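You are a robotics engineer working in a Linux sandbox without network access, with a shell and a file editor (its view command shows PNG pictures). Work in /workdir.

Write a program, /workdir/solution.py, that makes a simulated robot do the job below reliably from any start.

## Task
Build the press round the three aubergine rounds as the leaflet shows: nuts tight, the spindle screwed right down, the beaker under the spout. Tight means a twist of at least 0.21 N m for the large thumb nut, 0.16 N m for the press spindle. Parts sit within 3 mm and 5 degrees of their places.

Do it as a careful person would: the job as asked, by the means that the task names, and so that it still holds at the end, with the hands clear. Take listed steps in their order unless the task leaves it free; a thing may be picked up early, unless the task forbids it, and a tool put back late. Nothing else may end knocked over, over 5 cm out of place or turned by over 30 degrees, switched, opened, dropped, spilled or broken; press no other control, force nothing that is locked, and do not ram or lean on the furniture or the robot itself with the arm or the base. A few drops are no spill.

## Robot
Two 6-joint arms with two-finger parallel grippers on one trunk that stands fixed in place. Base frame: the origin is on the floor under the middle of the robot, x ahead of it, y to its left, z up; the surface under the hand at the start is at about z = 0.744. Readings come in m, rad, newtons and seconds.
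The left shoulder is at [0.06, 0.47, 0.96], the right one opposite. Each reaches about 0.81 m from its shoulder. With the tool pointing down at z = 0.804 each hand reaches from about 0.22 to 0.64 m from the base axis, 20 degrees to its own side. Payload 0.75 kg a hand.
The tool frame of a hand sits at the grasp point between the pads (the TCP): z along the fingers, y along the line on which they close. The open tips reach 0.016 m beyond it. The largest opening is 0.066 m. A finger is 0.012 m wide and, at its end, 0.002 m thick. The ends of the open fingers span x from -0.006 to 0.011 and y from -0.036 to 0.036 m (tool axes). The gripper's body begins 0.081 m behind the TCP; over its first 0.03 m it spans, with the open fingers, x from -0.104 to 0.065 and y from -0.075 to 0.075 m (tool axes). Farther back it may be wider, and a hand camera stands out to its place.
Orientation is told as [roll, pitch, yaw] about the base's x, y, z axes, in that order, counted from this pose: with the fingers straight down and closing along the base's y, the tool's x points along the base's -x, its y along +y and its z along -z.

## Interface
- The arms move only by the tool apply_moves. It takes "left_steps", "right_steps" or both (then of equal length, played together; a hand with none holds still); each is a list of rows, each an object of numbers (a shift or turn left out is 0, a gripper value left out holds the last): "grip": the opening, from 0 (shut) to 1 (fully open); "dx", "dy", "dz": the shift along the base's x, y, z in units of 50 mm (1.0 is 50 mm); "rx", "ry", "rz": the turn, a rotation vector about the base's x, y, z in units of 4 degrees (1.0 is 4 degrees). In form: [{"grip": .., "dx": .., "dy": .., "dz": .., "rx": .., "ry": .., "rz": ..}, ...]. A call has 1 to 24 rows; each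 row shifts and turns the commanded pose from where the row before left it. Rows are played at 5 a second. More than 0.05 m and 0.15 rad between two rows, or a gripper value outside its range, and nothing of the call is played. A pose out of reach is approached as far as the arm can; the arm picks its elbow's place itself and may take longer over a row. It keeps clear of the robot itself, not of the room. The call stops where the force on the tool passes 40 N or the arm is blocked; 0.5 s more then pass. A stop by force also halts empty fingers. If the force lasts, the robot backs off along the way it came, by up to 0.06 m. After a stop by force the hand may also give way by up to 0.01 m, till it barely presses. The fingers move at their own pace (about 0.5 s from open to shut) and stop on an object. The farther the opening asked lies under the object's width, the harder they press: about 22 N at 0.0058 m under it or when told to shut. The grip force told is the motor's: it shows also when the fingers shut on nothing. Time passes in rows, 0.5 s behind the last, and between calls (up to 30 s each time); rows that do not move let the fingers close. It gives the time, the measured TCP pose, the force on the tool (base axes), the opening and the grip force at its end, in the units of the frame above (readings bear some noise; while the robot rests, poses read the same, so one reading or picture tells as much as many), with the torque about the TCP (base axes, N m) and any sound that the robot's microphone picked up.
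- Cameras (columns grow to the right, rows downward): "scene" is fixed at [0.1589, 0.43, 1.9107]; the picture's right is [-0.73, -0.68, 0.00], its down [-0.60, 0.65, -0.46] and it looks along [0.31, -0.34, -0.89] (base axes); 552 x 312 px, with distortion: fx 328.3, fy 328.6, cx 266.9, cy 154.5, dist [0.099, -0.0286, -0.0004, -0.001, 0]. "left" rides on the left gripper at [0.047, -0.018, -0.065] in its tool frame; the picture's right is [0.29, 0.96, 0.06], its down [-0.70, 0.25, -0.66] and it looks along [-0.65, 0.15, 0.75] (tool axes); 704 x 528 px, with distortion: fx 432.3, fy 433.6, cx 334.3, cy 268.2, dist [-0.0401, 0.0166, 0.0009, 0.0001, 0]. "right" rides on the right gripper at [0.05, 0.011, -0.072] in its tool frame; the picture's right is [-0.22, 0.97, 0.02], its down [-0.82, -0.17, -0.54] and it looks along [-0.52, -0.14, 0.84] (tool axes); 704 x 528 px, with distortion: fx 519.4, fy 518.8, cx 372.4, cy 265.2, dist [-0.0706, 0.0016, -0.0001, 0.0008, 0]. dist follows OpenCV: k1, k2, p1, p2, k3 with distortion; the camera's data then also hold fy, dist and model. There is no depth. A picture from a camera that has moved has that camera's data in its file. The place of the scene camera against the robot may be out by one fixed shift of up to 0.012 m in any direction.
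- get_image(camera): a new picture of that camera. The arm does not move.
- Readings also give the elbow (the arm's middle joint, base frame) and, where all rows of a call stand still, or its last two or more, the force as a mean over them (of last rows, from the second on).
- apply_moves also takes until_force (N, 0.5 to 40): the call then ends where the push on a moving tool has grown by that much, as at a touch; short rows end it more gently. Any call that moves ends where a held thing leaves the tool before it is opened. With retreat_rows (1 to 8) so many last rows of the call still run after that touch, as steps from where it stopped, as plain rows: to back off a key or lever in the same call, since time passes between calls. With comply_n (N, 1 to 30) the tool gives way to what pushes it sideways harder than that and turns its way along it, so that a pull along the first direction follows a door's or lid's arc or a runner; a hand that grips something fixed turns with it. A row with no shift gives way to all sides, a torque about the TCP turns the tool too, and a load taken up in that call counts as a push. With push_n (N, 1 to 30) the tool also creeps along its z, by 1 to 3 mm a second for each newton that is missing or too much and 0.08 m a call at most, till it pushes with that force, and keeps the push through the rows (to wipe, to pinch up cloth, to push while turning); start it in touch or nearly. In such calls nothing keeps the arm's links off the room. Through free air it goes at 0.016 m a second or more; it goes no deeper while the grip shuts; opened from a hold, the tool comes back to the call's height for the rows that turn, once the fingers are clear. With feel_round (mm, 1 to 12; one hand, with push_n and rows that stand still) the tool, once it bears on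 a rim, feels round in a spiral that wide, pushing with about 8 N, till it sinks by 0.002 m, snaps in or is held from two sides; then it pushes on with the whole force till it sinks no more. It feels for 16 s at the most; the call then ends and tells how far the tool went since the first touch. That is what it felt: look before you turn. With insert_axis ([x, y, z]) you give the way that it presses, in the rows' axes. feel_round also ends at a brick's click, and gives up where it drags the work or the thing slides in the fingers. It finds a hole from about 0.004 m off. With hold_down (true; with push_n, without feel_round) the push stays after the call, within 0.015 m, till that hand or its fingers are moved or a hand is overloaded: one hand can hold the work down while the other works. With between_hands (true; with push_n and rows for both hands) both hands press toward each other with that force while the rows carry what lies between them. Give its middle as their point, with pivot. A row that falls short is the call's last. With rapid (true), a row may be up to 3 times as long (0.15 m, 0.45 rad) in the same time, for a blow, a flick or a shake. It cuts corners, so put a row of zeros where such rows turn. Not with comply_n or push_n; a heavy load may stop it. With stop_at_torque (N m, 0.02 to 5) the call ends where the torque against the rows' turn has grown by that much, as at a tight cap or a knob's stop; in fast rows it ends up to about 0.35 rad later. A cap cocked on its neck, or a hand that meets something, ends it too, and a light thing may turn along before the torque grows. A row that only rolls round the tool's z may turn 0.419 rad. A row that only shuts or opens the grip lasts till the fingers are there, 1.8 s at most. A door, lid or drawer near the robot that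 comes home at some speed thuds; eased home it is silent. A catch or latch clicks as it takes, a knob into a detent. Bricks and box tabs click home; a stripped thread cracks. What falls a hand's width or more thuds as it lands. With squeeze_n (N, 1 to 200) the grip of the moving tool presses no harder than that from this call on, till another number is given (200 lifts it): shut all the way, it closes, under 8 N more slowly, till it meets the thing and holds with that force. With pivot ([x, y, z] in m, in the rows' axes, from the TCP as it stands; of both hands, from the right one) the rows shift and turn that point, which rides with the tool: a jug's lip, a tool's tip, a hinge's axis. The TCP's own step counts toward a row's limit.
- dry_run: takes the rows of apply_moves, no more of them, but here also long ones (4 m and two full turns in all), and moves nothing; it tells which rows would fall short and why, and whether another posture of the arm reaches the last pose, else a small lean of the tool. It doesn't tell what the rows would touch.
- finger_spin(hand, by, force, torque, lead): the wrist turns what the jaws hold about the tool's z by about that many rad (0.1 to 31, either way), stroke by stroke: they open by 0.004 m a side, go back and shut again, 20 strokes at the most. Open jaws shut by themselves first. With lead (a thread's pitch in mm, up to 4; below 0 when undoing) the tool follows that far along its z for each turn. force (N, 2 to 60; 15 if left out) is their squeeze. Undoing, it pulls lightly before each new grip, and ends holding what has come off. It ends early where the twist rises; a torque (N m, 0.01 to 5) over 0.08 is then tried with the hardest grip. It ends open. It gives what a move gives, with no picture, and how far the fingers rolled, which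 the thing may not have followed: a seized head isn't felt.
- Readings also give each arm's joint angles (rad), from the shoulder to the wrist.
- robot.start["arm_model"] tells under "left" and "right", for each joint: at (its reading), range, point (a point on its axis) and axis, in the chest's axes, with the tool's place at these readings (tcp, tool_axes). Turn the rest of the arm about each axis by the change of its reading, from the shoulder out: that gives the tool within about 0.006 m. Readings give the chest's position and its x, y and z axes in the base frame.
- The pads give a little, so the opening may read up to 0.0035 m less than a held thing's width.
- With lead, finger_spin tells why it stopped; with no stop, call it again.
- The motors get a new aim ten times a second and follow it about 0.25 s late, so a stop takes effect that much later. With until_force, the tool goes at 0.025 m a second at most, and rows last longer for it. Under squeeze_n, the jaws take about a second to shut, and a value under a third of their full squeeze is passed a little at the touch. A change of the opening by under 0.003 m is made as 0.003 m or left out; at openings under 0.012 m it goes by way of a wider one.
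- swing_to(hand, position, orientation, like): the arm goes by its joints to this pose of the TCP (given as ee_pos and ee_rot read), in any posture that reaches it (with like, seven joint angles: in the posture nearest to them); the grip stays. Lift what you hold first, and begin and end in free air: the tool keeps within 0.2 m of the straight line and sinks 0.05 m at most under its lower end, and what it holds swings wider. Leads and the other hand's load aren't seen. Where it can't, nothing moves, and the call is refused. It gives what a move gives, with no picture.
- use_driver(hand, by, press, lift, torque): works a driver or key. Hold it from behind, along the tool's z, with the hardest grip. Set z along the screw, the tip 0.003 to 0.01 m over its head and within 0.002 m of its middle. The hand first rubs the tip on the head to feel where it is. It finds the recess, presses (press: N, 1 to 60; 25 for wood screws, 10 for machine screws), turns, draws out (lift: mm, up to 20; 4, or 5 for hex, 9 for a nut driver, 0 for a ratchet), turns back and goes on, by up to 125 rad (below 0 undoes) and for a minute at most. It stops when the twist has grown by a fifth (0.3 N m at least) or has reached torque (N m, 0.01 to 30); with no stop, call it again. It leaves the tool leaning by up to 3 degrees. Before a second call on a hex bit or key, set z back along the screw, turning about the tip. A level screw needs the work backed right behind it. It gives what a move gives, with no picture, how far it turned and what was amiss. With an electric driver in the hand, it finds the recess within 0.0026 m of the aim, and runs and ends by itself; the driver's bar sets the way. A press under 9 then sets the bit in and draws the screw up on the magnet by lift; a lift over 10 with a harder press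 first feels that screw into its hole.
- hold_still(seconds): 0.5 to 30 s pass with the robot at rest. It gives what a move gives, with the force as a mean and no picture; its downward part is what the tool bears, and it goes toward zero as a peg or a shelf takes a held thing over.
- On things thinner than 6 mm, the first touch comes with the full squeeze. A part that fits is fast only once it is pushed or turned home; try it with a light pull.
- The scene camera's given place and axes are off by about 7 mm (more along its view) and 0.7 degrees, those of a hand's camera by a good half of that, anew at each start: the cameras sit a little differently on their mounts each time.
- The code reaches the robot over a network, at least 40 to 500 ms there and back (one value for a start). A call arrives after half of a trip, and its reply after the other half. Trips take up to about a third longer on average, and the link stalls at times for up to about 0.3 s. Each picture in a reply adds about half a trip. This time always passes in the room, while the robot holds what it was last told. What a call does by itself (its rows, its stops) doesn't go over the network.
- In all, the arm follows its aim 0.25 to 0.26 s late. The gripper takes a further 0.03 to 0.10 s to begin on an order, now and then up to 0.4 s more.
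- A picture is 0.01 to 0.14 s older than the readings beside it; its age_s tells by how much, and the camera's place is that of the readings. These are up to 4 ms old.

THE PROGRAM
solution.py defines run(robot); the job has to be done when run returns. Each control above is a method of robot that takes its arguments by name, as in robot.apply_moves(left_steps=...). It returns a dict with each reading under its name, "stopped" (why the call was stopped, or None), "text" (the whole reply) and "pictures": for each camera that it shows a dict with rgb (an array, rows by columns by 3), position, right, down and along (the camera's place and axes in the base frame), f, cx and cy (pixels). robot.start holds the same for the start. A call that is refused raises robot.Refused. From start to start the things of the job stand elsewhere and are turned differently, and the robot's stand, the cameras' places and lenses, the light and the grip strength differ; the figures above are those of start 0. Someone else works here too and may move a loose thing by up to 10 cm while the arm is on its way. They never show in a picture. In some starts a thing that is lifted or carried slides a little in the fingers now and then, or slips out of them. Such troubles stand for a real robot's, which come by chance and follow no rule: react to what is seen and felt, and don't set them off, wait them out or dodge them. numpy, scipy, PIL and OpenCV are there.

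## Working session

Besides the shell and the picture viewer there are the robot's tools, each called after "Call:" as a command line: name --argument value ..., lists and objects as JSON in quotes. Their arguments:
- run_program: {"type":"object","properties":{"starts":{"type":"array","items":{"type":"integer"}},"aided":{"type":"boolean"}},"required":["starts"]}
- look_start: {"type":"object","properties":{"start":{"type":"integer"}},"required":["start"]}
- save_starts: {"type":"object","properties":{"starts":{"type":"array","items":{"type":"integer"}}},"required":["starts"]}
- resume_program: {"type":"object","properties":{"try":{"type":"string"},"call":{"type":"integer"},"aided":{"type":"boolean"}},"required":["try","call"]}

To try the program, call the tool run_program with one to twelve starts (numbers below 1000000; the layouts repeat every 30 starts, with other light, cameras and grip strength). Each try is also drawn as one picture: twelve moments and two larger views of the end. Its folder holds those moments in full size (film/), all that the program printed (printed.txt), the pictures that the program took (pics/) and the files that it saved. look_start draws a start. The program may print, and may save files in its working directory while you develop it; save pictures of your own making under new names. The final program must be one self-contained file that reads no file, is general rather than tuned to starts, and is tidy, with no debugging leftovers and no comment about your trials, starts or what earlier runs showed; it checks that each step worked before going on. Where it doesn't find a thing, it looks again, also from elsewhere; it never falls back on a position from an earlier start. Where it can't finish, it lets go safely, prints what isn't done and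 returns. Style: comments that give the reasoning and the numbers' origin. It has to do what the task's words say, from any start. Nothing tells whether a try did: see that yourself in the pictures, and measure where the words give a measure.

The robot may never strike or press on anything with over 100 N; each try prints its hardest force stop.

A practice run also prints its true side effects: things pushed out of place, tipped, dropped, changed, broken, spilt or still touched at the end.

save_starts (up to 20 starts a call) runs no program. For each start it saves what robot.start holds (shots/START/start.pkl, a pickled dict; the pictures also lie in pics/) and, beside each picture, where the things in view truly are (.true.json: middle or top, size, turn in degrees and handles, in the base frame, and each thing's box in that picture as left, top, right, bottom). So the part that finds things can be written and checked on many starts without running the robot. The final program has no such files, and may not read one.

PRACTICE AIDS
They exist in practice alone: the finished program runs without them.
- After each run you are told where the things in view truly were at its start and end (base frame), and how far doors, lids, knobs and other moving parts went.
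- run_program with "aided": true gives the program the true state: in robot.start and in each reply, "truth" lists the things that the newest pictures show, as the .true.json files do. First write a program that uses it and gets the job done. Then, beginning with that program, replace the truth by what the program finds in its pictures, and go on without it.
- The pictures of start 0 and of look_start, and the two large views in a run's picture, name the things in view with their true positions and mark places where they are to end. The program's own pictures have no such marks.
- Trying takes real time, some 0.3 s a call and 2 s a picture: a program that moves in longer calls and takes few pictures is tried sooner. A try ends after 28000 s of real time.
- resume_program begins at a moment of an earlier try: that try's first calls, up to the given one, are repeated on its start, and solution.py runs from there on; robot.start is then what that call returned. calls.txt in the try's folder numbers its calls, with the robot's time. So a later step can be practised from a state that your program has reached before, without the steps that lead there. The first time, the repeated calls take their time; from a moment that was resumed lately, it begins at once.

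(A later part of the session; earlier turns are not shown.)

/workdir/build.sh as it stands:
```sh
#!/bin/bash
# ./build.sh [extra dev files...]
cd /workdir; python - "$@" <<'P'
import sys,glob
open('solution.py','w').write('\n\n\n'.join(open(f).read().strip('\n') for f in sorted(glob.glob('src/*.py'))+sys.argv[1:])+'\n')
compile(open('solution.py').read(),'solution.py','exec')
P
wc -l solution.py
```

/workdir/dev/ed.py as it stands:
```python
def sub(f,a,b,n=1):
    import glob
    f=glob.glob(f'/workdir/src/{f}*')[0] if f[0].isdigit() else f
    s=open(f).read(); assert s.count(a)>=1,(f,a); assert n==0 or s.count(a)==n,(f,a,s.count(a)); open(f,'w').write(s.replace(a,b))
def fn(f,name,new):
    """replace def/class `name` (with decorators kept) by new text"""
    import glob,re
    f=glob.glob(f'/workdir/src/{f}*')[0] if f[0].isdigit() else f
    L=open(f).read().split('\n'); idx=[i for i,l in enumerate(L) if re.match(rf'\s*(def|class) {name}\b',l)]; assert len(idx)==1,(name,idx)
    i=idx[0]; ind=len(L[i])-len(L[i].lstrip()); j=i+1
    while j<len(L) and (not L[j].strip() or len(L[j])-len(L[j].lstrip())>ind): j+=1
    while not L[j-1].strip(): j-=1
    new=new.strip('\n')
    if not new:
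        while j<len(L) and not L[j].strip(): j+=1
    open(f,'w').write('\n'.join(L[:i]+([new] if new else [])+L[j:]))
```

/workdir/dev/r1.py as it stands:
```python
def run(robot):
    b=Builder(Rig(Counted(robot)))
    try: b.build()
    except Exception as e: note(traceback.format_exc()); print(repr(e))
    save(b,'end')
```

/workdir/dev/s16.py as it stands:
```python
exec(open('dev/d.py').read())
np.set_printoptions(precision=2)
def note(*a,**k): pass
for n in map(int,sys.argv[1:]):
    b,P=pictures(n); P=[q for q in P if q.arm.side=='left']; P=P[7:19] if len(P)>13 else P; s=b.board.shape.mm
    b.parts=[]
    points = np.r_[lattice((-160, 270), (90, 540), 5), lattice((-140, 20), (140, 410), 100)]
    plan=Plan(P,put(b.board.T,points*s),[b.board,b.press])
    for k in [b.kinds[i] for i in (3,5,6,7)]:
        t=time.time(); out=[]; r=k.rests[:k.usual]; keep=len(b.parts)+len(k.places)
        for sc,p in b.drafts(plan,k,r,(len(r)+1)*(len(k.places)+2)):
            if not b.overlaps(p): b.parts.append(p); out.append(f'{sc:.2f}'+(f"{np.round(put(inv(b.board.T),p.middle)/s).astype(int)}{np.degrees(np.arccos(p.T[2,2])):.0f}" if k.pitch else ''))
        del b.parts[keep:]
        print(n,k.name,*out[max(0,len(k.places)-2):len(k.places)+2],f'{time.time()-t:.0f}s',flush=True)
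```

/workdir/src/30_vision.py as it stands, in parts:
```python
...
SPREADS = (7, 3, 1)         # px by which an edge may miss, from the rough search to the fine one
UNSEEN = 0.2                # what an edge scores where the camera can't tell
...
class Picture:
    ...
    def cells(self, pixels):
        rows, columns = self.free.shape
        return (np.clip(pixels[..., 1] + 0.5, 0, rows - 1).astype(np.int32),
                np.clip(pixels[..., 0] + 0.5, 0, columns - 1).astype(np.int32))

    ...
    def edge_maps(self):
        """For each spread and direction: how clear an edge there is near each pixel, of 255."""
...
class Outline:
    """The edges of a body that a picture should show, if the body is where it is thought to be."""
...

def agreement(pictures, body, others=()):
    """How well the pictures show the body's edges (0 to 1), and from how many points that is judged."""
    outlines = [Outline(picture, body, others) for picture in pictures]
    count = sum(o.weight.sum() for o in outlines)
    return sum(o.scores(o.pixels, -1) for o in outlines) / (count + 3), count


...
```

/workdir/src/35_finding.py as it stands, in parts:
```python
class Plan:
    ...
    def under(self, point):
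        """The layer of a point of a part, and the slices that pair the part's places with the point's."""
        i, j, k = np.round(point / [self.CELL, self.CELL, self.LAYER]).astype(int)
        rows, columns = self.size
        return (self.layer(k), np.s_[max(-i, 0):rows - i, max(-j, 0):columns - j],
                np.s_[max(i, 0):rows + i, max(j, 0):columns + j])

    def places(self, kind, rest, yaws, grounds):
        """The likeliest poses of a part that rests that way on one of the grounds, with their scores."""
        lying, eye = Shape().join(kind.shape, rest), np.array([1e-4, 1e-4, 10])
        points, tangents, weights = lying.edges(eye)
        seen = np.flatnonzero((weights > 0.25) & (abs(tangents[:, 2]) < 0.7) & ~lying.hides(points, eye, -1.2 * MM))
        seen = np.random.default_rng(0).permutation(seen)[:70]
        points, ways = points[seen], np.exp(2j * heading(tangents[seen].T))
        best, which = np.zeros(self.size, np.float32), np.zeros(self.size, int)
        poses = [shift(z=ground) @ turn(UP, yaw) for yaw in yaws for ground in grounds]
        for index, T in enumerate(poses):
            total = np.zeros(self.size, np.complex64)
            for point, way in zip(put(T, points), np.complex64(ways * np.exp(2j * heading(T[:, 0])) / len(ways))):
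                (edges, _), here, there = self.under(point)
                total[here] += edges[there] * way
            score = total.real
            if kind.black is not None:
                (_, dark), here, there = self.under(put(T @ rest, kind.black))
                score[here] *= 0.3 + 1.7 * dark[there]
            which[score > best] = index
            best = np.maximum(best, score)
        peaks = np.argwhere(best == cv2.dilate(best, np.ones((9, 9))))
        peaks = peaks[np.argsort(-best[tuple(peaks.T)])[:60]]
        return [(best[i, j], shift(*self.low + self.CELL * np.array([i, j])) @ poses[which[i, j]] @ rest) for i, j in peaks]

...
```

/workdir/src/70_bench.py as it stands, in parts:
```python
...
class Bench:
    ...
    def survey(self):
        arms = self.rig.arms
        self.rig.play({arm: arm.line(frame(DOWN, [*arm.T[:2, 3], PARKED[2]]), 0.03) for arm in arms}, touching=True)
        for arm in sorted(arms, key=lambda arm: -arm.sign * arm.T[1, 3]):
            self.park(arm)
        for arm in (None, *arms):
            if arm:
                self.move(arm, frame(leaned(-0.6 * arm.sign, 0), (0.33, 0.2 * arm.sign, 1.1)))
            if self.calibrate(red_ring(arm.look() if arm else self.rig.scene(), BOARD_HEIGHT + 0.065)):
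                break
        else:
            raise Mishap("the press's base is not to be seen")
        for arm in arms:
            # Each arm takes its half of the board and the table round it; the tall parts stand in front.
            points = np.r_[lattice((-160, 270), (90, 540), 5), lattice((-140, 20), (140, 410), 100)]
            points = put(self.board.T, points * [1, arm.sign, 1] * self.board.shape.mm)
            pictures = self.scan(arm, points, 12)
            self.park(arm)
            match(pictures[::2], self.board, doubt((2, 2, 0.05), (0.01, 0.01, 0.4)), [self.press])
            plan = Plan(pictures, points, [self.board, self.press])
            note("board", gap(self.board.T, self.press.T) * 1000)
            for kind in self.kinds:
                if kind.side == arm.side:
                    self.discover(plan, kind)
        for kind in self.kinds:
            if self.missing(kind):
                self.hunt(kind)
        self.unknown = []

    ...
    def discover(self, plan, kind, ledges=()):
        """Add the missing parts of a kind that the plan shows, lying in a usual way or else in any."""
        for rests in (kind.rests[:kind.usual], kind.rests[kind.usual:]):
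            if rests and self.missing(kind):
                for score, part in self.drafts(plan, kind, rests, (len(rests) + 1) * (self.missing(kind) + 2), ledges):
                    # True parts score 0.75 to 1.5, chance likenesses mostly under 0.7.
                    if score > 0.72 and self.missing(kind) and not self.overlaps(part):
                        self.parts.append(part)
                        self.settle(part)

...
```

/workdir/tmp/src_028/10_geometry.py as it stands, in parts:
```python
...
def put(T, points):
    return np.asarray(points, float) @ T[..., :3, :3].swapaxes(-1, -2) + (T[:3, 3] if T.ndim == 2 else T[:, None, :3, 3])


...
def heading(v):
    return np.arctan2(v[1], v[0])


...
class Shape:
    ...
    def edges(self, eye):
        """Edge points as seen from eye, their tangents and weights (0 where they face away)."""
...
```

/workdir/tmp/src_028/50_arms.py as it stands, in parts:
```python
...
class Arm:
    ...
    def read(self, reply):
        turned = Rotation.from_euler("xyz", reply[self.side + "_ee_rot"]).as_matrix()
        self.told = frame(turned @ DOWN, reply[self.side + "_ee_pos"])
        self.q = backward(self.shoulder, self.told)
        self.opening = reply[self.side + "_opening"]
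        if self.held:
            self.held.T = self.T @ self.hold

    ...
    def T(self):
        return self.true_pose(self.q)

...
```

```bash
cd /workdir && cat > tmp/e.py <<'E'
exec(open('dev/ed.py').read())
sub('35','''            total = np.zeros(self.size, np.complex64)
            for point, way in zip(put(T, points), np.complex64(ways * np.exp(2j * heading(T[:, 0])) / len(ways))):
                (edges, _), here, there = self.under(point)
                total[here] += edges[there] * way
            score = total.real
''','''            score = 1
            for group in crosswise(ways, 1):
                total = np.zeros(self.size, np.complex64)
                for point, way in zip(put(T, points[group]), np.complex64(ways[group] * np.exp(2j * heading(T[:, 0])))):
                    (edges, _), here, there = self.under(point)
                    total[here] += edges[there] * way
                score = score * np.sqrt(np.maximum(total.real, 0) / max(group.sum(), 1))
''')
fn('30','agreement','''
def crosswise(ways, weights):
    """Edges, given by their doubled directions, in two groups: along their main direction, and across it.

    Both have to show, or any straight line would pass for a long part.
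    """
    along = (ways * np.conj((ways * weights).sum())).real > 0
    return along, ~along


def agreement(pictures, body, others=()):
    """How well the pictures show the body's edges (0 to 1), and from how many points that is judged."""
    sums, counts = np.zeros((2, 2))
    for picture in pictures:
        outline = Outline(picture, body, others)
        groups = np.array(crosswise(np.exp(2j * heading(outline.normals.T)), outline.weight)) * outline.weight
        sums += groups @ outline.clearness(outline.pixels, -1) / 255
        counts += groups.sum(1)
    return np.sqrt(np.prod((sums + 1.5 * UNSEEN) / (counts + 2))), counts.sum()
''')
fn('30','scores','''
    def clearness(self, pixels, level):
        rows, columns = (index >> int(SPREADS[level] > 1) for index in self.picture.cells(pixels))
        return self.picture.edge_maps[level][self.ways, rows, columns]

    def scores(self, pixels, level):
        return self.clearness(pixels, level) @ np.float32(self.weight) / 255
''')
E
python tmp/e.py; (python dev/s16.py 11 21 16 12 > tmp/o1 & python dev/s16.py 28 13 17 5 > tmp/o2; wait; cat tmp/o1 tmp/o2)
```

```text
11 stave 0.94 0.87 0.55 0.41 5s
11 crossbar 1.49 0.36 10s
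11 thumb nut 1.14[140 151   8]1 0.62[205 279   0]60 0.57[-91 210  17]91 0.52[155 391   9]21 7s
11 spindle 1.13[168 371  15]76 0.41[113 154  20]7 0.39[136 371  27]2 12s
21 stave 0.85 0.77 0.38 0.38 4s
21 crossbar 1.41 0.32 9s
21 thumb nut 1.10[ 93 247   8]0 0.70[207 267   3]49 0.48[174 361  12]73 0.48[224 359  15]88 6s
21 spindle 0.96[192 361  10]91 0.38[208 375   7]52 0.35[169 328  16]67 13s
16 stave 0.79 0.73 0.38 0.37 3s
16 crossbar 1.40 0.36 0.25 10s
16 thumb nut 1.09[211 255  -1]22 1.02[147 123   8]1 0.49[158 254   9]71 0.47[155 304  16]69 7s
16 spindle 1.11[155 275  15]74 13s
12 stave 0.72 0.68 0.34 0.33 4s
12 crossbar 1.31 0.32 9s
12 thumb nut 1.10[121 289   8]1 0.94[106  99   8]1 0.46[236 366  15]91 0.42[183 385   6]47 7s
12 spindle 0.78[207 377   8]87 0.29[204 378   8]60 0.27[202 329   8]65 13s
28 stave 0.99 0.95 0.40 0.39 4s
28 crossbar 1.43 0.51 0.33 11s
28 thumb nut 1.36[ 78 159   8]1 1.17[212 252  -1]22 0.56[193 335  11]31 0.55[235 344   5]72 8s
28 spindle 1.02[216 341  11]63 0.44[210 214  11]96 0.37[-92 194  20]99 14s
13 stave 0.88 0.86 0.43 0.42 4s
13 crossbar 1.11 0.29 0.23 9s
13 thumb nut 1.08[139 259   8]0 0.92[144 123   8]1 0.51[223 361  11]77 0.46[198 361  15]74 8s
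13 spindle 0.87[193 347  10]93 0.25[ 12 322  22]61 0.25[207 320  10]65 14s
17 stave 0.79 0.73 0.53 0.41 3s
17 crossbar 1.36 0.32 0.23 9s
17 thumb nut 1.16[212 350   0]21 1.05[190 215   8]4 0.64[238 456   2]71 0.49[209 327   1]79 5s
17 spindle 1.01[219 459   5]75 0.45[229 474  -1]77 0.43[175 215  24]5 10s
5 stave 0.74 0.74 0.34 0.31 4s
5 crossbar 1.39 0.31 10s
5 thumb nut 1.25[192 340   8]1 1.02[127 148   8]2 0.49[192 424  14]45 0.44[154 439  13]70 7s
5 spindle 1.07[168 432  11]67 0.27[-100  230   34]4 12s
```

```bash
cd /workdir && cat > tmp/e.py <<'E'
exec(open('dev/ed.py').read())
sub('70','''                    # True parts score 0.75 to 1.5, chance likenesses mostly under 0.7.
                    if score > 0.72 and''','''                    # True parts score 0.6 to 1.5, chance likenesses mostly under 0.5.
                    if score > 0.58 and''')
sub('70','''            for kind in self.kinds:
                if kind.side == arm.side:''','''            for kind in sorted(self.kinds, key=lambda kind: -kind.radius):
                if kind.side == arm.side:''')
E
python tmp/e.py; ./build.sh dev/h.py dev/r1.py
```

```text
2250 solution.py
```

Call:
run_program --starts '[0,1,2,3,5,7,21,22]' --aided true

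```text
start 0: the program ran to its end; ended at 1525 s after 684 calls; force stops 0; side effects: ap base was pushed out of place; picture: runs/030_start0/film.png
truly, at the start (base frame, m): aubergine round middle [0.483, -0.12, 0.764], turned -15.0 degrees; aubergine round middle [0.494, -0.216, 0.764], turned -85.0 degrees; aubergine round middle [0.502, -0.3, 0.764], turned -85.0 degrees; post sleeve middle [0.552, -0.322, 0.779], turned 158.0 degrees; post sleeve middle [0.656, -0.395, 0.768], turned 140.0 degrees; press hoop middle [0.688, -0.216, 0.762], turned -90.0 degrees; press stave middle [0.455, 0.201, 0.803], turned 95.0 degrees; press stave middle [0.45, 0.257, 0.803], turned 95.0 degrees; press stave middle [0.42, 0.312, 0.803], turned 110.0 degrees; press stave middle [0.44, 0.37, 0.803], turned -85.0 degrees; press stave middle [0.496, 0.212, 0.803], turned 90.0 degrees; press stave middle [0.54, 0.253, 0.803], turned 114.0 degrees; press stave middle [0.508, 0.319, 0.803], turned 92.0 degrees; press stave middle [0.525, 0.376, 0.803], turned 103.0 degrees; pressing plate middle [0.571, -0.185, 0.774], turned 66.0 degrees; press crossbar middle [0.614, 0.328, 0.763], turned -85.0 degrees
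truly, at the end (base frame, m): aubergine round middle [0.471, 0.047, 0.867], turned -12.0 degrees; aubergine round middle [0.471, 0.048, 0.851], turned 18.0 degrees; post sleeve middle [0.452, 0.125, 0.839], turned 96.0 degrees; press hoop middle [0.47, 0.048, 0.869], turned -77.0 degrees; press stave middle [0.494, 0.084, 0.857], turned -31.0 degrees; press stave middle [0.449, 0.257, 0.803], turned 95.0 degrees; press stave middle [0.512, 0.057, 0.857], turned -77.0 degrees; press stave middle [0.451, 0.067, 0.882], turned -139.0 degrees; press stave middle [0.268, -0.103, 0.791], turned 88.0 degrees; press stave middle [0.506, 0.025, 0.857], turned 58.0 degrees; press stave middle [0.507, 0.319, 0.803], turned 92.0 degrees; press stave middle [0.524, 0.376, 0.803], turned 103.0 degrees; pressing plate middle [0.57, -0.185, 0.774], turned 66.0 degrees; press crossbar middle [0.613, 0.328, 0.763], turned -85.0 degrees; drip beaker middle [0.597, -0.116, 0.773], turned -124.0 degrees; large thumb nut middle [0.626, 0.189, 0.763], turned 46.0 degrees
Stopped: the press is not to be seen. Not done: fit a stave, fit a stave, fit a stave, fit a stave, fit a stave, fit a pressing plate, fit a crossbar, fit a thumb nut, tighten that thumb nut, fit a thumb nut, tighten that thumb nut, fit a spindle, tighten that spindle, slide the press back, fit a beaker

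start 1: the program ran to its end; ended at 990 s after 438 calls; force stops 0; side effects: ap base was pushed out of place; ap stave is still touched; picture: runs/030_start1/film.png
truly, at the start (base frame, m): aubergine round middle [0.458, -0.177, 0.755], turned 91.0 degrees; aubergine round middle [0.465, -0.266, 0.755], turned -87.0 degrees; aubergine round middle [0.47, -0.352, 0.755], turned -87.0 degrees; post sleeve middle [0.559, -0.358, 0.77], turned -174.0 degrees; post sleeve middle [0.625, -0.396, 0.77], turned -147.0 degrees; press hoop middle [0.744, -0.291, 0.753], turned 177.0 degrees; press stave middle [0.415, 0.164, 0.794], turned 105.0 degrees; press stave middle [0.413, 0.216, 0.794], turned 105.0 degrees; press stave middle [0.414, 0.28, 0.794], turned -86.0 degrees; press stave middle [0.433, 0.334, 0.794], turned -87.0 degrees; press stave middle [0.507, 0.164, 0.794], turned 93.0 degrees; press stave middle [0.504, 0.222, 0.794], turned 93.0 degrees; press stave middle [0.525, 0.264, 0.794], turned -81.0 degrees; press stave middle [0.498, 0.337, 0.794], turned 93.0 degrees; pressing plate middle [0.548, -0.237, 0.766], turned -42.0 degrees; press crossbar middle [0.573, 0.265, 0.754], turned 114.0 degrees
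truly, at the end (base frame, m): aubergine round middle [0.446, 0.009, 0.861], turned 141.0 degrees; press hoop middle [0.446, 0.01, 0.863], turned -70.0 degrees; press stave middle [0.414, 0.164, 0.794], turned 105.0 degrees; press stave middle [0.412, 0.216, 0.794], turned 105.0 degrees; press stave middle [0.413, 0.28, 0.794], turned -86.0 degrees; press stave middle [0.432, 0.334, 0.794], turned -87.0 degrees; press stave middle [0.506, 0.164, 0.794], turned 93.0 degrees; press stave middle [0.46, -0.031, 0.868], turned 21.0 degrees; press stave middle [0.524, 0.265, 0.794], turned -81.0 degrees; press stave middle [0.497, 0.337, 0.794], turned 93.0 degrees; pressing plate middle [0.548, -0.237, 0.766], turned -42.0 degrees; press crossbar middle [0.572, 0.265, 0.754], turned 114.0 degrees; drip beaker middle [0.549, -0.154, 0.765], turned -162.0 degrees; large thumb nut middle [0.65, 0.11, 0.754], turned 139.0 degrees; large thumb nut middle [0.645, 0.227, 0.754], turned -153.0 degrees; press spindle middle [0.776, 0.359, 0.748], turned 24.0 degrees
Stopped: the right arm has no way to get there. Not done: fit a stave, fit a stave, fit a stave, fit a stave, fit a stave, fit a stave, fit a stave, fit a stave, fit a pressing plate, fit a crossbar, fit a thumb nut, tighten that thumb nut, fit a thumb nut, tighten that thumb nut, fit a spindle, tighten that spindle, slide the press back, fit a beaker
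The hands could not be cleared: the right arm has no way to get there

start 2: the program ran to its end; ended at 1524 s after 651 calls; force stops 0; side effects: ap base was pushed out of place; picture: runs/030_start2/film.png
truly, at the start (base frame, m): aubergine round middle [0.47, -0.13, 0.751], turned -98.0 degrees; aubergine round middle [0.494, -0.204, 0.751], turned -85.0 degrees; aubergine round middle [0.501, -0.293, 0.751], turned -85.0 degrees; post sleeve middle [0.661, -0.341, 0.767], turned -102.0 degrees; post sleeve middle [0.56, -0.355, 0.767], turned -15.0 degrees; press hoop middle [0.701, -0.196, 0.749], turned 88.0 degrees; press stave middle [0.457, 0.239, 0.792], turned -86.0 degrees; press stave middle [0.452, 0.299, 0.792], turned 95.0 degrees; press stave middle [0.473, 0.348, 0.792], turned 82.0 degrees; press stave middle [0.443, 0.419, 0.792], turned -85.0 degrees; press stave middle [0.525, 0.245, 0.792], turned 95.0 degrees; press stave middle [0.493, 0.311, 0.792], turned -100.0 degrees; press stave middle [0.515, 0.364, 0.792], turned 95.0 degrees; press stave middle [0.511, 0.424, 0.792], turned 95.0 degrees; pressing plate middle [0.584, -0.204, 0.762], turned -66.0 degrees; press crossbar middle [0.586, 0.335, 0.75], turned 108.0 degrees
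truly, at the end (base frame, m): aubergine round middle [0.468, 0.081, 0.825], turned -32.0 degrees; aubergine round middle [0.468, 0.08, 0.861], turned -3.0 degrees; press hoop middle [0.468, 0.079, 0.863], turned 112.0 degrees; press stave middle [0.456, 0.239, 0.792], turned -86.0 degrees; press stave middle [0.451, 0.299, 0.792], turned 95.0 degrees; press stave middle [0.472, 0.348, 0.792], turned 82.0 degrees; press stave middle [0.51, 0.097, 0.85], turned 111.0 degrees; press stave middle [0.485, 0.122, 0.85], turned -22.0 degrees; press stave middle [0.492, 0.311, 0.792], turned -100.0 degrees; press stave middle [0.296, 0.268, 0.78], turned -90.0 degrees; press stave middle [0.511, 0.062, 0.85], turned 68.0 degrees; pressing plate middle [0.583, -0.204, 0.762], turned -66.0 degrees; press crossbar middle [0.585, 0.335, 0.75], turned 108.0 degrees; drip beaker middle [0.536, -0.077, 0.761], turned 173.0 degrees; large thumb nut middle [0.681, 0.124, 0.75], turned -126.0 degrees; large thumb nut middle [0.681, 0.312, 0.75], turned -140.0 degrees
Stopped: the press is not to be seen. Not done: fit a stave, fit a stave, fit a stave, fit a stave, fit a stave, fit a pressing plate, fit a crossbar, fit a thumb nut, tighten that thumb nut, fit a thumb nut, tighten that thumb nut, fit a spindle, tighten that spindle, slide the press back, fit a beaker

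start 3: the program ran to its end; ended at 976 s after 457 calls; force stops 0; side effects: ap base was pushed out of place; ap stave is still touched; picture: runs/030_start3/film.png
truly, at the start (base frame, m): aubergine round middle [0.445, -0.079, 0.75], turned -20.0 degrees; aubergine round middle [0.475, -0.165, 0.75], turned -86.0 degrees; aubergine round middle [0.481, -0.249, 0.75], turned -86.0 degrees; post sleeve middle [0.522, -0.29, 0.765], turned 12.0 degrees; post sleeve middle [0.574, -0.366, 0.742], turned -1.0 degrees; press hoop middle [0.698, -0.244, 0.748], turned 83.0 degrees; press stave middle [0.445, 0.252, 0.788], turned 94.0 degrees; press stave middle [0.441, 0.308, 0.788], turned 94.0 degrees; press stave middle [0.417, 0.342, 0.788], turned 99.0 degrees; press stave middle [0.433, 0.42, 0.788], turned -86.0 degrees; press stave middle [0.484, 0.257, 0.788], turned 88.0 degrees; press stave middle [0.504, 0.313, 0.788], turned 96.0 degrees; press stave middle [0.5, 0.369, 0.788], turned 94.0 degrees; press stave middle [0.497, 0.425, 0.788], turned 94.0 degrees; pressing plate middle [0.58, -0.158, 0.76], turned 32.0 degrees; press crossbar middle [0.587, 0.352, 0.749], turned 68.0 degrees
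truly, at the end (base frame, m): aubergine round middle [0.455, 0.101, 0.819], turned 33.0 degrees; aubergine round middle [0.455, 0.101, 0.836], turned -18.0 degrees; aubergine round middle [0.455, 0.102, 0.853], turned -18.0 degrees; post sleeve middle [0.485, 0.029, 0.825], turned 143.0 degrees; post sleeve middle [0.426, 0.175, 0.825], turned 106.0 degrees; press hoop middle [0.455, 0.103, 0.855], turned 112.0 degrees; press stave middle [0.443, 0.252, 0.788], turned 94.0 degrees; press stave middle [0.439, 0.308, 0.788], turned 94.0 degrees; press stave middle [0.415, 0.342, 0.788], turned 99.0 degrees; press stave middle [0.471, 0.142, 0.862], turned 158.0 degrees; press stave middle [0.483, 0.257, 0.788], turned 88.0 degrees; press stave middle [0.503, 0.313, 0.788], turned 96.0 degrees; press stave middle [0.439, 0.142, 0.843], turned -158.0 degrees; press stave middle [0.495, 0.425, 0.788], turned 94.0 degrees; pressing plate middle [0.578, -0.158, 0.76], turned 32.0 degrees; press crossbar middle [0.585, 0.352, 0.749], turned 68.0 degrees
Stopped: the right arm has no way to get there. Not done: fit a stave, fit a stave, fit a stave, fit a stave, fit a stave, fit a stave, fit a stave, fit a pressing plate, fit a crossbar, fit a thumb nut, tighten that thumb nut, fit a thumb nut, tighten that thumb nut, fit a spindle, tighten that spindle, slide the press back, fit a beaker
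The hands could not be cleared: the right arm has no way to get there

start 5: the program ran to its end; ended at 1729 s after 703 calls; force stops 0; side effects: ap base was pushed out of place; picture: runs/030_start5/film.png
truly, at the start (base frame, m): aubergine round middle [0.429, -0.105, 0.756], turned -107.0 degrees; aubergine round middle [0.467, -0.186, 0.756], turned -83.0 degrees; aubergine round middle [0.477, -0.273, 0.756], turned -83.0 degrees; post sleeve middle [0.559, -0.234, 0.772], turned 165.0 degrees; post sleeve middle [0.586, -0.364, 0.76], turned 59.0 degrees; press hoop middle [0.718, -0.228, 0.754], turned -142.0 degrees; press stave middle [0.415, 0.243, 0.796], turned 100.0 degrees; press stave middle [0.384, 0.305, 0.796], turned 110.0 degrees; press stave middle [0.401, 0.359, 0.796], turned 97.0 degrees; press stave middle [0.394, 0.417, 0.796], turned -83.0 degrees; press stave middle [0.48, 0.251, 0.796], turned 97.0 degrees; press stave middle [0.473, 0.309, 0.796], turned 97.0 degrees; press stave middle [0.467, 0.367, 0.796], turned 97.0 degrees; press stave middle [0.46, 0.425, 0.796], turned 97.0 degrees; pressing plate middle [0.553, -0.171, 0.767], turned 17.0 degrees; press crossbar middle [0.564, 0.354, 0.755], turned 82.0 degrees
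truly, at the end (base frame, m): aubergine round middle [0.43, 0.092, 0.863], turned 16.0 degrees; post sleeve middle [0.395, 0.167, 0.834], turned 20.0 degrees; press hoop middle [0.43, 0.091, 0.865], turned -66.0 degrees; press stave middle [0.409, 0.244, 0.796], turned 100.0 degrees; press stave middle [0.379, 0.305, 0.796], turned 110.0 degrees; press stave middle [0.269, 0.1, 0.784], turned 135.0 degrees; press stave middle [0.388, 0.417, 0.796], turned -83.0 degrees; press stave middle [0.448, 0.05, 0.852], turned 25.0 degrees; press stave middle [0.471, 0.075, 0.852], turned 69.0 degrees; press stave middle [0.411, 0.131, 0.852], turned -156.0 degrees; press stave middle [0.454, 0.425, 0.796], turned 97.0 degrees; pressing plate middle [0.549, -0.17, 0.767], turned 17.0 degrees; press crossbar middle [0.558, 0.354, 0.755], turned 82.0 degrees; drip beaker middle [0.516, -0.055, 0.766], turned -68.0 degrees; large thumb nut middle [0.624, 0.239, 0.755], turned -89.0 degrees; large thumb nut middle [0.665, 0.432, 0.755], turned 165.0 degrees
Stopped: the press is not to be seen. Not done: fit a stave, fit a stave, fit a stave, fit a stave, fit a stave, fit a pressing plate, fit a crossbar, fit a thumb nut, tighten that thumb nut, fit a thumb nut, tighten that thumb nut, fit a spindle, tighten that spindle, slide the press back, fit a beaker

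start 7: the program ran to its end; ended at 1704 s after 693 calls; force stops 0; side effects: ap base was pushed out of place; picture: runs/030_start7/film.png
truly, at the start (base frame, m): aubergine round middle [0.418, -0.181, 0.754], turned -114.0 degrees; aubergine round middle [0.434, -0.278, 0.754], turned -92.0 degrees; aubergine round middle [0.432, -0.362, 0.754], turned -92.0 degrees; post sleeve middle [0.63, -0.489, 0.746], turned -169.0 degrees; post sleeve middle [0.485, -0.476, 0.758], turned -58.0 degrees; press hoop middle [0.632, -0.286, 0.752], turned 74.0 degrees; press stave middle [0.445, 0.136, 0.793], turned -92.0 degrees; press stave middle [0.446, 0.192, 0.793], turned 88.0 degrees; press stave middle [0.424, 0.245, 0.793], turned 90.0 degrees; press stave middle [0.45, 0.304, 0.793], turned -92.0 degrees; press stave middle [0.508, 0.135, 0.793], turned -91.0 degrees; press stave middle [0.51, 0.19, 0.793], turned 88.0 degrees; press stave middle [0.511, 0.246, 0.793], turned 88.0 degrees; press stave middle [0.513, 0.302, 0.793], turned 88.0 degrees; pressing plate middle [0.515, -0.297, 0.765], turned -6.0 degrees; press crossbar middle [0.581, 0.216, 0.753], turned 111.0 degrees
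truly, at the end (base frame, m): aubergine round middle [0.442, -0.015, 0.823], turned -90.0 degrees; aubergine round middle [0.442, -0.016, 0.84], turned -70.0 degrees; aubergine round middle [0.442, -0.016, 0.857], turned -53.0 degrees; post sleeve middle [0.431, 0.062, 0.829], turned 89.0 degrees; press hoop middle [0.442, -0.017, 0.859], turned 98.0 degrees; press stave middle [0.444, 0.136, 0.793], turned -92.0 degrees; press stave middle [0.446, 0.192, 0.793], turned 88.0 degrees; press stave middle [0.468, 0.019, 0.847], turned -36.0 degrees; press stave middle [0.477, -0.041, 0.847], turned 53.0 degrees; press stave middle [0.485, -0.009, 0.847], turned -81.0 degrees; press stave middle [0.509, 0.19, 0.793], turned 88.0 degrees; press stave middle [0.511, 0.246, 0.793], turned 88.0 degrees; press stave middle [0.269, 0.096, 0.781], turned 88.0 degrees; pressing plate middle [0.514, -0.297, 0.765], turned -6.0 degrees; press crossbar middle [0.58, 0.215, 0.753], turned 111.0 degrees; drip beaker middle [0.501, -0.19, 0.764], turned 38.0 degrees
Stopped: the press is not to be seen. Not done: fit a stave, fit a stave, fit a stave, fit a stave, fit a stave, fit a pressing plate, fit a crossbar, fit a thumb nut, tighten that thumb nut, fit a thumb nut, tighten that thumb nut, fit a spindle, tighten that spindle, slide the press back, fit a beaker

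start 21: the program ran to its end; ended at 1559 s after 670 calls; force stops 0; side effects: ap base was pushed out of place; picture: runs/030_start21/film.png
truly, at the start (base frame, m): aubergine round middle [0.452, -0.148, 0.761], turned -140.0 degrees; aubergine round middle [0.468, -0.237, 0.761], turned -85.0 degrees; aubergine round middle [0.476, -0.321, 0.761], turned -85.0 degrees; post sleeve middle [0.559, -0.418, 0.764], turned 32.0 degrees; post sleeve middle [0.634, -0.406, 0.764], turned 14.0 degrees; press hoop middle [0.675, -0.214, 0.759], turned 127.0 degrees; press stave middle [0.43, 0.178, 0.799], turned 95.0 degrees; press stave middle [0.425, 0.233, 0.799], turned 98.0 degrees; press stave middle [0.445, 0.275, 0.799], turned 86.0 degrees; press stave middle [0.415, 0.345, 0.799], turned -85.0 degrees; press stave middle [0.47, 0.183, 0.799], turned -79.0 degrees; press stave middle [0.488, 0.239, 0.799], turned 95.0 degrees; press stave middle [0.484, 0.295, 0.799], turned 95.0 degrees; press stave middle [0.451, 0.343, 0.799], turned 111.0 degrees; pressing plate middle [0.563, -0.203, 0.771], turned -138.0 degrees; press crossbar middle [0.593, 0.478, 0.749], turned -177.0 degrees
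truly, at the end (base frame, m): aubergine round middle [0.443, 0.026, 0.847], turned 142.0 degrees; aubergine round middle [0.443, 0.026, 0.863], turned 137.0 degrees; aubergine round middle [0.444, 0.026, 0.83], turned -178.0 degrees; press hoop middle [0.444, 0.026, 0.865], turned 103.0 degrees; press stave middle [0.466, 0.062, 0.853], turned -32.0 degrees; press stave middle [0.48, 0.003, 0.853], turned 59.0 degrees; press stave middle [0.444, 0.275, 0.799], turned 86.0 degrees; press stave middle [0.453, -0.017, 0.853], turned 12.0 degrees; press stave middle [0.469, 0.183, 0.799], turned -79.0 degrees; press stave middle [0.487, 0.239, 0.799], turned 95.0 degrees; press stave middle [0.27, 0.102, 0.788], turned -91.0 degrees; press stave middle [0.236, 0.307, 0.747], turned 43.0 degrees; pressing plate middle [0.562, -0.203, 0.771], turned -138.0 degrees; press crossbar middle [0.593, 0.478, 0.749], turned -177.0 degrees; drip beaker middle [0.521, -0.126, 0.77], turned 33.0 degrees; large thumb nut middle [0.596, 0.255, 0.759], turned -110.0 degrees
Stopped: the press is not to be seen. Not done: fit a stave, fit a stave, fit a stave, fit a stave, fit a stave, fit a pressing plate, fit a crossbar, fit a thumb nut, tighten that thumb nut, fit a thumb nut, tighten that thumb nut, fit a spindle, tighten that spindle, slide the press back, fit a beaker

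start 22: the program ran to its end; ended at 1648 s after 746 calls; force stops 0; side effects: ap base was pushed out of place; picture: runs/030_start22/film.png
truly, at the start (base frame, m): aubergine round middle [0.424, -0.011, 0.766], turned 153.0 degrees; aubergine round middle [0.453, -0.091, 0.766], turned -83.0 degrees; aubergine round middle [0.463, -0.176, 0.766], turned -83.0 degrees; post sleeve middle [0.597, -0.274, 0.757], turned 9.0 degrees; post sleeve middle [0.664, -0.26, 0.769], turned 176.0 degrees; press hoop middle [0.696, -0.13, 0.764], turned 76.0 degrees; press stave middle [0.402, 0.328, 0.804], turned 97.0 degrees; press stave middle [0.396, 0.384, 0.804], turned 97.0 degrees; press stave middle [0.389, 0.441, 0.804], turned 97.0 degrees; press stave middle [0.382, 0.497, 0.804], turned -83.0 degrees; press stave middle [0.466, 0.335, 0.804], turned 97.0 degrees; press stave middle [0.46, 0.392, 0.804], turned 97.0 degrees; press stave middle [0.428, 0.449, 0.804], turned 93.0 degrees; press stave middle [0.427, 0.495, 0.804], turned 97.0 degrees; pressing plate middle [0.543, -0.06, 0.776], turned 167.0 degrees; press crossbar middle [0.532, 0.422, 0.765], turned -73.0 degrees
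truly, at the end (base frame, m): aubergine round middle [0.424, 0.158, 0.836], turned 158.0 degrees; aubergine round middle [0.424, 0.158, 0.853], turned -17.0 degrees; aubergine round middle [0.425, 0.158, 0.87], turned -2.0 degrees; post sleeve middle [0.434, 0.078, 0.841], turned 74.0 degrees; post sleeve middle [0.414, 0.239, 0.841], turned 45.0 degrees; press hoop middle [0.424, 0.158, 0.872], turned -83.0 degrees; press stave middle [0.402, 0.328, 0.804], turned 97.0 degrees; press stave middle [0.265, 0.1, 0.793], turned -49.0 degrees; press stave middle [0.389, 0.441, 0.804], turned 97.0 degrees; press stave middle [0.382, 0.497, 0.804], turned -83.0 degrees; press stave middle [0.419, 0.201, 0.859], turned -173.0 degrees; press stave middle [0.451, 0.193, 0.859], turned -38.0 degrees; press stave middle [0.429, 0.114, 0.859], turned 7.0 degrees; press stave middle [0.427, 0.495, 0.804], turned 97.0 degrees; pressing plate middle [0.543, -0.06, 0.776], turned 167.0 degrees; press crossbar middle [0.531, 0.422, 0.765], turned -73.0 degrees
Stopped: the press is not to be seen. Not done: fit a stave, fit a stave, fit a stave, fit a stave, fit a stave, fit a pressing plate, fit a crossbar, fit a thumb nut, tighten that thumb nut, fit a thumb nut, tighten that thumb nut, fit a spindle, tighten that spindle, slide the press back, fit a beaker
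```

```bash
cd /workdir; for s in 0 1 2 3 5 7 21 22; do echo "== $s"; grep -E 'MISHAP|STOP|SOUND|SHORT|hunted|work places' runs/030_start$s/log.txt | cut -c1-150; done
```

```text
== 0
90 313s work places [128.82  19.18  21.53] 
319 996s MISHAP the press is not to be seen ['persist', 'fit', 'insert', 'measure', 'register', 'register', 'register', 'register'] 
548 1690s MISHAP the stave does not sit in its place ['persist', 'fit'] 
596 1862s MISHAP the press is not to be seen ['persist', 'fit', 'insert', 'measure', 'register', 'register', 'register', 'register'] 
598 1879s STOP stopped in row 13 (left hand): the held thing left the tool; the commanded pose is now the measured one 
598 1879s MISHAP the stave is not where it was ['persist', 'recover', 'set_down', 'move', 'follow', 'play', 'send'] 
613 1915s hunted 0.401 0.177 0 v0613.jpg
633 1979s MISHAP the press is not to be seen ['persist', 'fit', 'insert', 'measure', 'register', 'register', 'register', 'register'] 
667 2094s MISHAP the press is not to be seen ['persist', 'fit', 'insert', 'measure', 'register', 'register', 'register', 'register'] 
== 1
87 277s work places [42.82 26.74 23.37] 
110 374s MISHAP the left arm has no way to get there ['persist', 'slide_press', 'move'] 
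334 1015s STOP stopped in row 5 (right hand): the held thing left the tool; the commanded pose is now the measured one 
334 1015s MISHAP the hoop is not where it was ['persist', 'fit', 'fetch', 'set_down', 'move', 'follow', 'play', 'send'] 
350 1058s hunted 0.739 -0.292 0 v0350.jpg
438 1319s MISHAP the right arm has no way to get there ['persist', 'fit', 'insert', 'measure', 'inspect', 'move'] 
438 1319s MISHAP the right arm has no way to get there ['persist', 'recover', 'park', 'move'] 
438 1319s MISHAP the right arm has no way to get there ['persist', 'recover', 'park', 'move'] 
438 1320s MISHAP the right arm has no way to get there ['persist', 'recover', 'park', 'move'] 
438 1320s MISHAP the right arm has no way to get there ['persist', 'recover', 'park', 'move'] 
438 1320s MISHAP the right arm has no way to get there ['persist', 'recover', 'park', 'move'] 
438 1320s MISHAP the right arm has no way to get there ['persist', 'recover', 'park', 'move'] 
438 1321s MISHAP the right arm has no way to get there ['persist', 'recover', 'park', 'move'] 
438 1321s MISHAP the right arm has no way to get there ['persist', 'recover', 'park', 'move'] 
438 1321s MISHAP the right arm has no way to get there ['persist', 'recover', 'park', 'move'] 
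== 2
99 354s hunted 0.683 -0.229 0 v0099.jpg
99 385s work places [122.79  22.19  18.07] 
530 1807s MISHAP the stave does not sit in its place ['persist', 'fit'] 
562 1957s MISHAP the press is not to be seen ['persist', 'fit', 'insert', 'measure', 'register', 'register', 'register', 'register'] 
593 2126s MISHAP the press is not to be seen ['persist', 'fit', 'insert', 'measure', 'register', 'register', 'register', 'register'] 
610 2213s MISHAP the stave is not where it was ['persist', 'fit', 'fetch', 'locate'] 
622 2238s hunted 0.298 0.280 0 v0622.jpg
639 2313s MISHAP the press is not to be seen ['persist', 'fit', 'insert', 'measure', 'register', 'register', 'register', 'register'] 
== 3
89 313s work places [25.43 23.81 18.47] 
148 505s MISHAP the aubergine round does not sit in its place ['persist', 'fit'] 
457 1399s MISHAP the right arm has no way to get there ['persist', 'fit', 'insert', 'measure', 'inspect', 'move'] 
457 1399s MISHAP the right arm has no way to get there ['persist', 'recover', 'park', 'move'] 
457 1399s MISHAP the right arm has no way to get there ['persist', 'recover', 'park', 'move'] 
457 1400s MISHAP the right arm has no way to get there ['persist', 'recover', 'park', 'move'] 
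457 1400s MISHAP the right arm has no way to get there ['persist', 'recover', 'park', 'move'] 
457 1400s MISHAP the right arm has no way to get there ['persist', 'recover', 'park', 'move'] 
457 1400s MISHAP the right arm has no way to get there ['persist', 'recover', 'park', 'move'] 
457 1401s MISHAP the right arm has no way to get there ['persist', 'recover', 'park', 'move'] 
457 1401s MISHAP the right arm has no way to get there ['persist', 'recover', 'park', 'move'] 
457 1401s MISHAP the right arm has no way to get there ['persist', 'recover', 'park', 'move'] 
== 5
89 335s work places [20.42 18.2  15.63] 
114 458s SHORT ['left hand out of reach, approached as far as the arm canrow 1 (row 1: the arm would meet the other arm; short by 0.015 m and 0.0 rad)
114 458s MISHAP swing_to was refused: it found no way there; nothing moved ['call', 'f', 'call', '_answer', 'persist', 'slide_press', 'move', 'follow'
557 1896s MISHAP the press is not to be seen ['persist', 'fit', 'insert', 'measure', 'register', 'register', 'register', 'register'] 
590 2017s MISHAP the press is not to be seen ['persist', 'fit', 'insert', 'measure', 'register', 'register', 'register', 'register'] 
623 2137s MISHAP the press is not to be seen ['persist', 'fit', 'insert', 'measure', 'register', 'register', 'register', 'register'] 
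655 2247s MISHAP the press is not to be seen ['persist', 'fit', 'insert', 'measure', 'register', 'register', 'register', 'register'] 
687 2355s MISHAP the press is not to be seen ['persist', 'fit', 'insert', 'measure', 'register', 'register', 'register', 'register'] 
== 7
86 314s work places [33.27 29.56 29.93] 
516 1715s MISHAP the stave does not sit in its place ['persist', 'fit'] 
564 1915s MISHAP the press is not to be seen ['persist', 'fit', 'insert', 'measure', 'register', 'register', 'register', 'register'] 
599 2064s MISHAP the press is not to be seen ['persist', 'fit', 'insert', 'measure', 'register', 'register', 'register', 'register'] 
640 2202s MISHAP the press is not to be seen ['persist', 'fit', 'insert', 'measure', 'register', 'register', 'register', 'register'] 
677 2329s MISHAP the press is not to be seen ['persist', 'fit', 'insert', 'measure', 'register', 'register', 'register', 'register'] 
== 21
87 308s work places [28.15 17.84 20.61] 
280 918s STOP stopped in row 4 (right hand): the held thing left the tool; the commanded pose is now the measured one 
280 918s MISHAP the sleeve is not where it was ['persist', 'fit', 'insert', 'move', 'follow', 'play', 'send'] 
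294 951s hunted 0.633 -0.370 0 v0294.jpg
543 1765s MISHAP the stave does not sit in its place ['persist', 'fit'] 
565 1824s MISHAP the stave sits badly in the fingers ['persist', 'fit', 'insert'] 
603 1945s MISHAP the press is not to be seen ['persist', 'fit', 'insert', 'measure', 'register', 'register', 'register', 'register'] 
625 2027s MISHAP the stave is not where it was ['persist', 'fit', 'fetch', 'locate'] 
637 2056s hunted 0.290 0.276 0 v0637.jpg
654 2108s MISHAP the press is not to be seen ['persist', 'fit', 'insert', 'measure', 'register', 'register', 'register', 'register'] 
== 22
93 299s work places [36.96 37.8  38.66] 
578 1772s MISHAP the stave does not sit in its place ['persist', 'fit'] 
625 1963s MISHAP the press is not to be seen ['persist', 'fit', 'insert', 'measure', 'register', 'register', 'register', 'register'] 
661 2090s MISHAP the press is not to be seen ['persist', 'fit', 'insert', 'measure', 'register', 'register', 'register', 'register'] 
696 2205s MISHAP the press is not to be seen ['persist', 'fit', 'insert', 'measure', 'register', 'register', 'register', 'register'] 
731 2322s MISHAP the press is not to be seen ['persist', 'fit', 'insert', 'measure', 'register', 'register', 'register', 'register'] 
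```

```bash
cd /workdir && awk '$1+0>=380 && $1+0<=560' runs/030_start2/log.txt | sed -E 's/ +/ /g; s/\[ /[/g; s/ \]/]/g' | cut -c1-130 | grep -v -E 'glance|at grasp|CHECKP'
```

```text
386 1327s press [-0.44 -0.28 0. -0. -0.01 0.73] [0.51 0.49 0.67] [0.19 0.02 -0. 0.07 -0.18 -0.57] [0.11 0.18 0.04 -0.41 -0.65 0.24
386 1327s followed stave [0.59] [4.65 -0.75 -1.13 3.97 -13.44 10.75] v0386.jpg
395 1361s press [0.09 0.01 0. -0.03 0. 0.81] [0.67 0.61 0.64] [0.31 0.54 -0.1 -0.94 -1.87 0.85] [0.06 -0.16 -0.28 3.52 -0.66 0.25]
395 1361s followed stave [0.46 0.43 0.4] [-0.64 -0.38 -0.09 -0.84 2.76 -5.32] v0395.jpg
396 1368s peck [0. 0.] [1.27 -0.83 -0.97] [6.2 -4.9 10.9] 
397 1375s peck [0. 0.] [-0.29 0.04 -3.29] [3.3 -1.9 5.8] 
398 1378s placed [0.25 -0.19 1.1 -1.41 1.83 4.3] 
407 1405s press [-0.05 -0.11 0. -0. 0.01 0.36] [0.6 0.64] [-0.02 0.44 -0.5 -1.2 -1.26 1.3] [0.05 -0.38 0.09 2.81 -0.17 -0.08] 
407 1405s followed stave [0.52 0.5 0.47] [-0.26 0.12 -1.24 2.24 -4.37 -9.49] v0407.jpg
407 1405s checked 1.332 0.621 [0.01 0.29 -1.24] 
407 1405s NEXT fit a stave 
414 1424s followed stave [0.55] [0.64 0.11 -0.89 -3.05 -2.08 6.25] v0414.jpg
417 1432s plan stave left 0.891 25.981 [0.38 0. -0.92] [0.38 0.02 -0.92] False 
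420 1437s gripped 24.900 25.981 [-0.15 -0.3 -1.18 0.14 0.29 3.91] 
421 1442s turn 0.173 
428 1471s press [-0.37 -0.45 -0. 0.01 -0.01 -3.04] [0.51 0.53 0.54] [0.26 0.21 -0.07 1.33 -0.06 -0.01] [-0.17 -0. 0.59 -1.72 -0.9 
428 1472s followed stave [0.45 0.41 0.41] [-1.06 -0.19 0.93 -0.46 -4.06 52.27] v0428.jpg
439 1504s press [0.3 0.1 0. -0.01 -0. 2.83] [0.64 0.55 0.65] [-0.1 -0.62 -0.56 4.51 0.95 0.27] [0.01 0.58 0.49 -1.82 -1.54 0.96] [
439 1504s followed stave [0.52 0.5 0.47] [0.01 -0.01 -0.38 -2.06 -2.84 -33.84] v0439.jpg
440 1510s peck [0. 0.] [-0.3 -0.85 -5.81] [4.5 -3.5 4.3] 
441 1513s placed [0.38 -0.06 -0.03 0.87 0.26 -0.19] 
449 1531s press [0.15 0.3 0. -0.02 0.01 -0.65] [0.6 0.63] [0.19 0.2 -0.02 -0.91 -1.14 1.58] [-0.26 -0.35 -0.52 3.1 -0.53 -0.26] 
449 1531s followed stave [0.63] [0.16 0.73 -1.44 2.23 1.19 -11.45] v0449.jpg
449 1531s checked 1.586 0.872 [-0.14 0.73 -1.44] 
449 1531s NEXT fit a stave 
456 1551s followed stave [0.47 0.44 0.42] [-0.19 0.43 1.44 -1.51 -2.83 12.86] v0456.jpg
458 1557s plan stave left 0.761 11.991 [0. -0.26 -0.97] [-0.01 0.25 -0.97] False 
461 1562s gripped 10.900 11.991 [-0.22 -0.07 -1.63 0.57 -2.88 -1.45] 
462 1567s turn 0.366 
470 1604s press [0.18 -0.27 0. 0.01 0.01 -0.29] [0.49 0.55 0.69] [0.08 0.23 0.02 0.08 -1.03 -1.2] [0.23 -0.07 0.22 -2.79 -1.96 0.2
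470 1604s followed stave [0.55] [0.35 -0.72 1.42 -6.19 1.54 16.76] v0470.jpg
483 1637s press [0.07 0.34 -0. -0.03 -0. -0.86] [0.6 0.6 0.61] [0.52 0.1 0.51 1.01 -0.67 1.13] [0.02 -0.46 -0.05 2.63 -0.43 -1.44]
483 1638s followed stave [0.44 0.38 0.37] [0.13 0.39 -0.2 0.52 -3.65 14.44] v0483.jpg
484 1643s peck [0. 0.] [0.93 -0.28 -4.15] [2.8 -2.4 4.5] 
485 1647s placed [0.61 -0.08 -1.39 0.81 0.33 1.47] 
493 1672s press [-0.53 -0.16 0. 0.01 0. -0.08] [0.56 0.59] [0.24 0.02 -0.14 -2.33 -1.01 -0.24] [0.01 0.06 0.02 1.01 -0.71 0.48] 
493 1672s followed stave [0.6] [0.96 0.34 -1.3 1.38 -10.31 -6.37] v0493.jpg
493 1672s checked 1.401 2.969 [1.01 -0.05 -1.3] 
493 1672s NEXT fit a stave 
499 1691s followed stave [0.51 0.53 0.5] [0.08 -1.49 1.1 -8.97 2.26 6.73] v0499.jpg
501 1697s plan stave left 2.130 11.991 [0. 0.87 -0.5] [0.06 -0.87 -0.49] False 
504 1702s gripped 10.900 11.991 [0.73 -0.15 0.89 -1.44 -5.67 2.58] 
505 1706s turn 1.027 
514 1752s press [0.38 -0.28 -0. -0.01 0.01 0.7] [0.6 0.61 0.34] [0.31 0.21 0.06 1.09 -0.3 -1.46] [0.02 -0.12 0.03 0.93 -1.77 -0.21
514 1752s followed stave [0.57] [-1.56 0.37 -1.21 1.56 10.47 11.93] v0514.jpg
519 1765s press [-0.58 -0.38 -0. -0.01 0.01 -3.77] [0.54 0.54 0.18] [0.14 0.46 -0.18 0.63 -1.22 -0.01] [0.14 0.45 -0.16 0.64 -1.33
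519 1765s followed stave [0.48 0.45 0.42] [-1.14 -1.05 0.68 0.5 3.43 -3.15] v0519.jpg
520 1771s peck [0. 0.] [2.03 0.51 0.03] [-3.6 2.4 7.3] 
521 1778s peck [0. 0.] [1.18 0.37 -5.01] [1.7 -3.7 4.] 
522 1781s placed [0.11 0.72 -2.42 5.22 -2.91 5.12] 
530 1807s press [0.35 0.31 0.01 -0.01 0.02 3.29] [0.61 0.59] [0.24 -0.28 -0.92 -2.08 -2.61 0.86] [-0.41 0.12 -0.67 0.81 -0.36 -0.9
530 1807s followed stave [0.64] [-0.44 0.44 1.84 3.16 -0.27 -8.73] v0530.jpg
530 1807s checked 1.917 14.919 [-0.57 -0.24 1.8] 
530 1807s MISHAP the stave does not sit in its place ['persist', 'fit'] 
537 1826s followed stave [0.56] [0.47 -0.29 0.51 -4.64 -2.36 -0.88] v0537.jpg
540 1833s plan stave left 2.114 11.991 [0. -0.87 -0.5] [0.8 0.31 -0.49] False 
544 1840s gripped 10.900 11.991 [0.47 -1.07 1.03 -3.3 -3.07 -3.1] 
545 1843s turn 1.112 
551 1879s press [0.22 -0.65 0.01 -0.01 0.01 -1.88] [0.42 0.6 0.21] [0.33 -0.24 0.11 -1.26 -1.53 -0.48] [-0.36 0.69 -1.62 -0.61 -2.
551 1879s followed stave [0.45 0.42 0.38] [0.43 0.23 -0.63 -1.15 1.67 24.82] v0551.jpg
551 1879s turn 1.158 
557 1917s press [0.27 0.16 0.01 -0.02 0.02 -3.46] [0.44 0.38 0.21] [-0.16 0.32 -1.9 -0.51 -9.47 2.71] [0.04 -0.37 -0.69 -3. 3.88 -
557 1918s followed stave [0.31 0.28 0.25] [-0.47 -0.16 -0.52 -5.39 6.44 2.91] v0557.jpg
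557 1918s turn 2.506 
```

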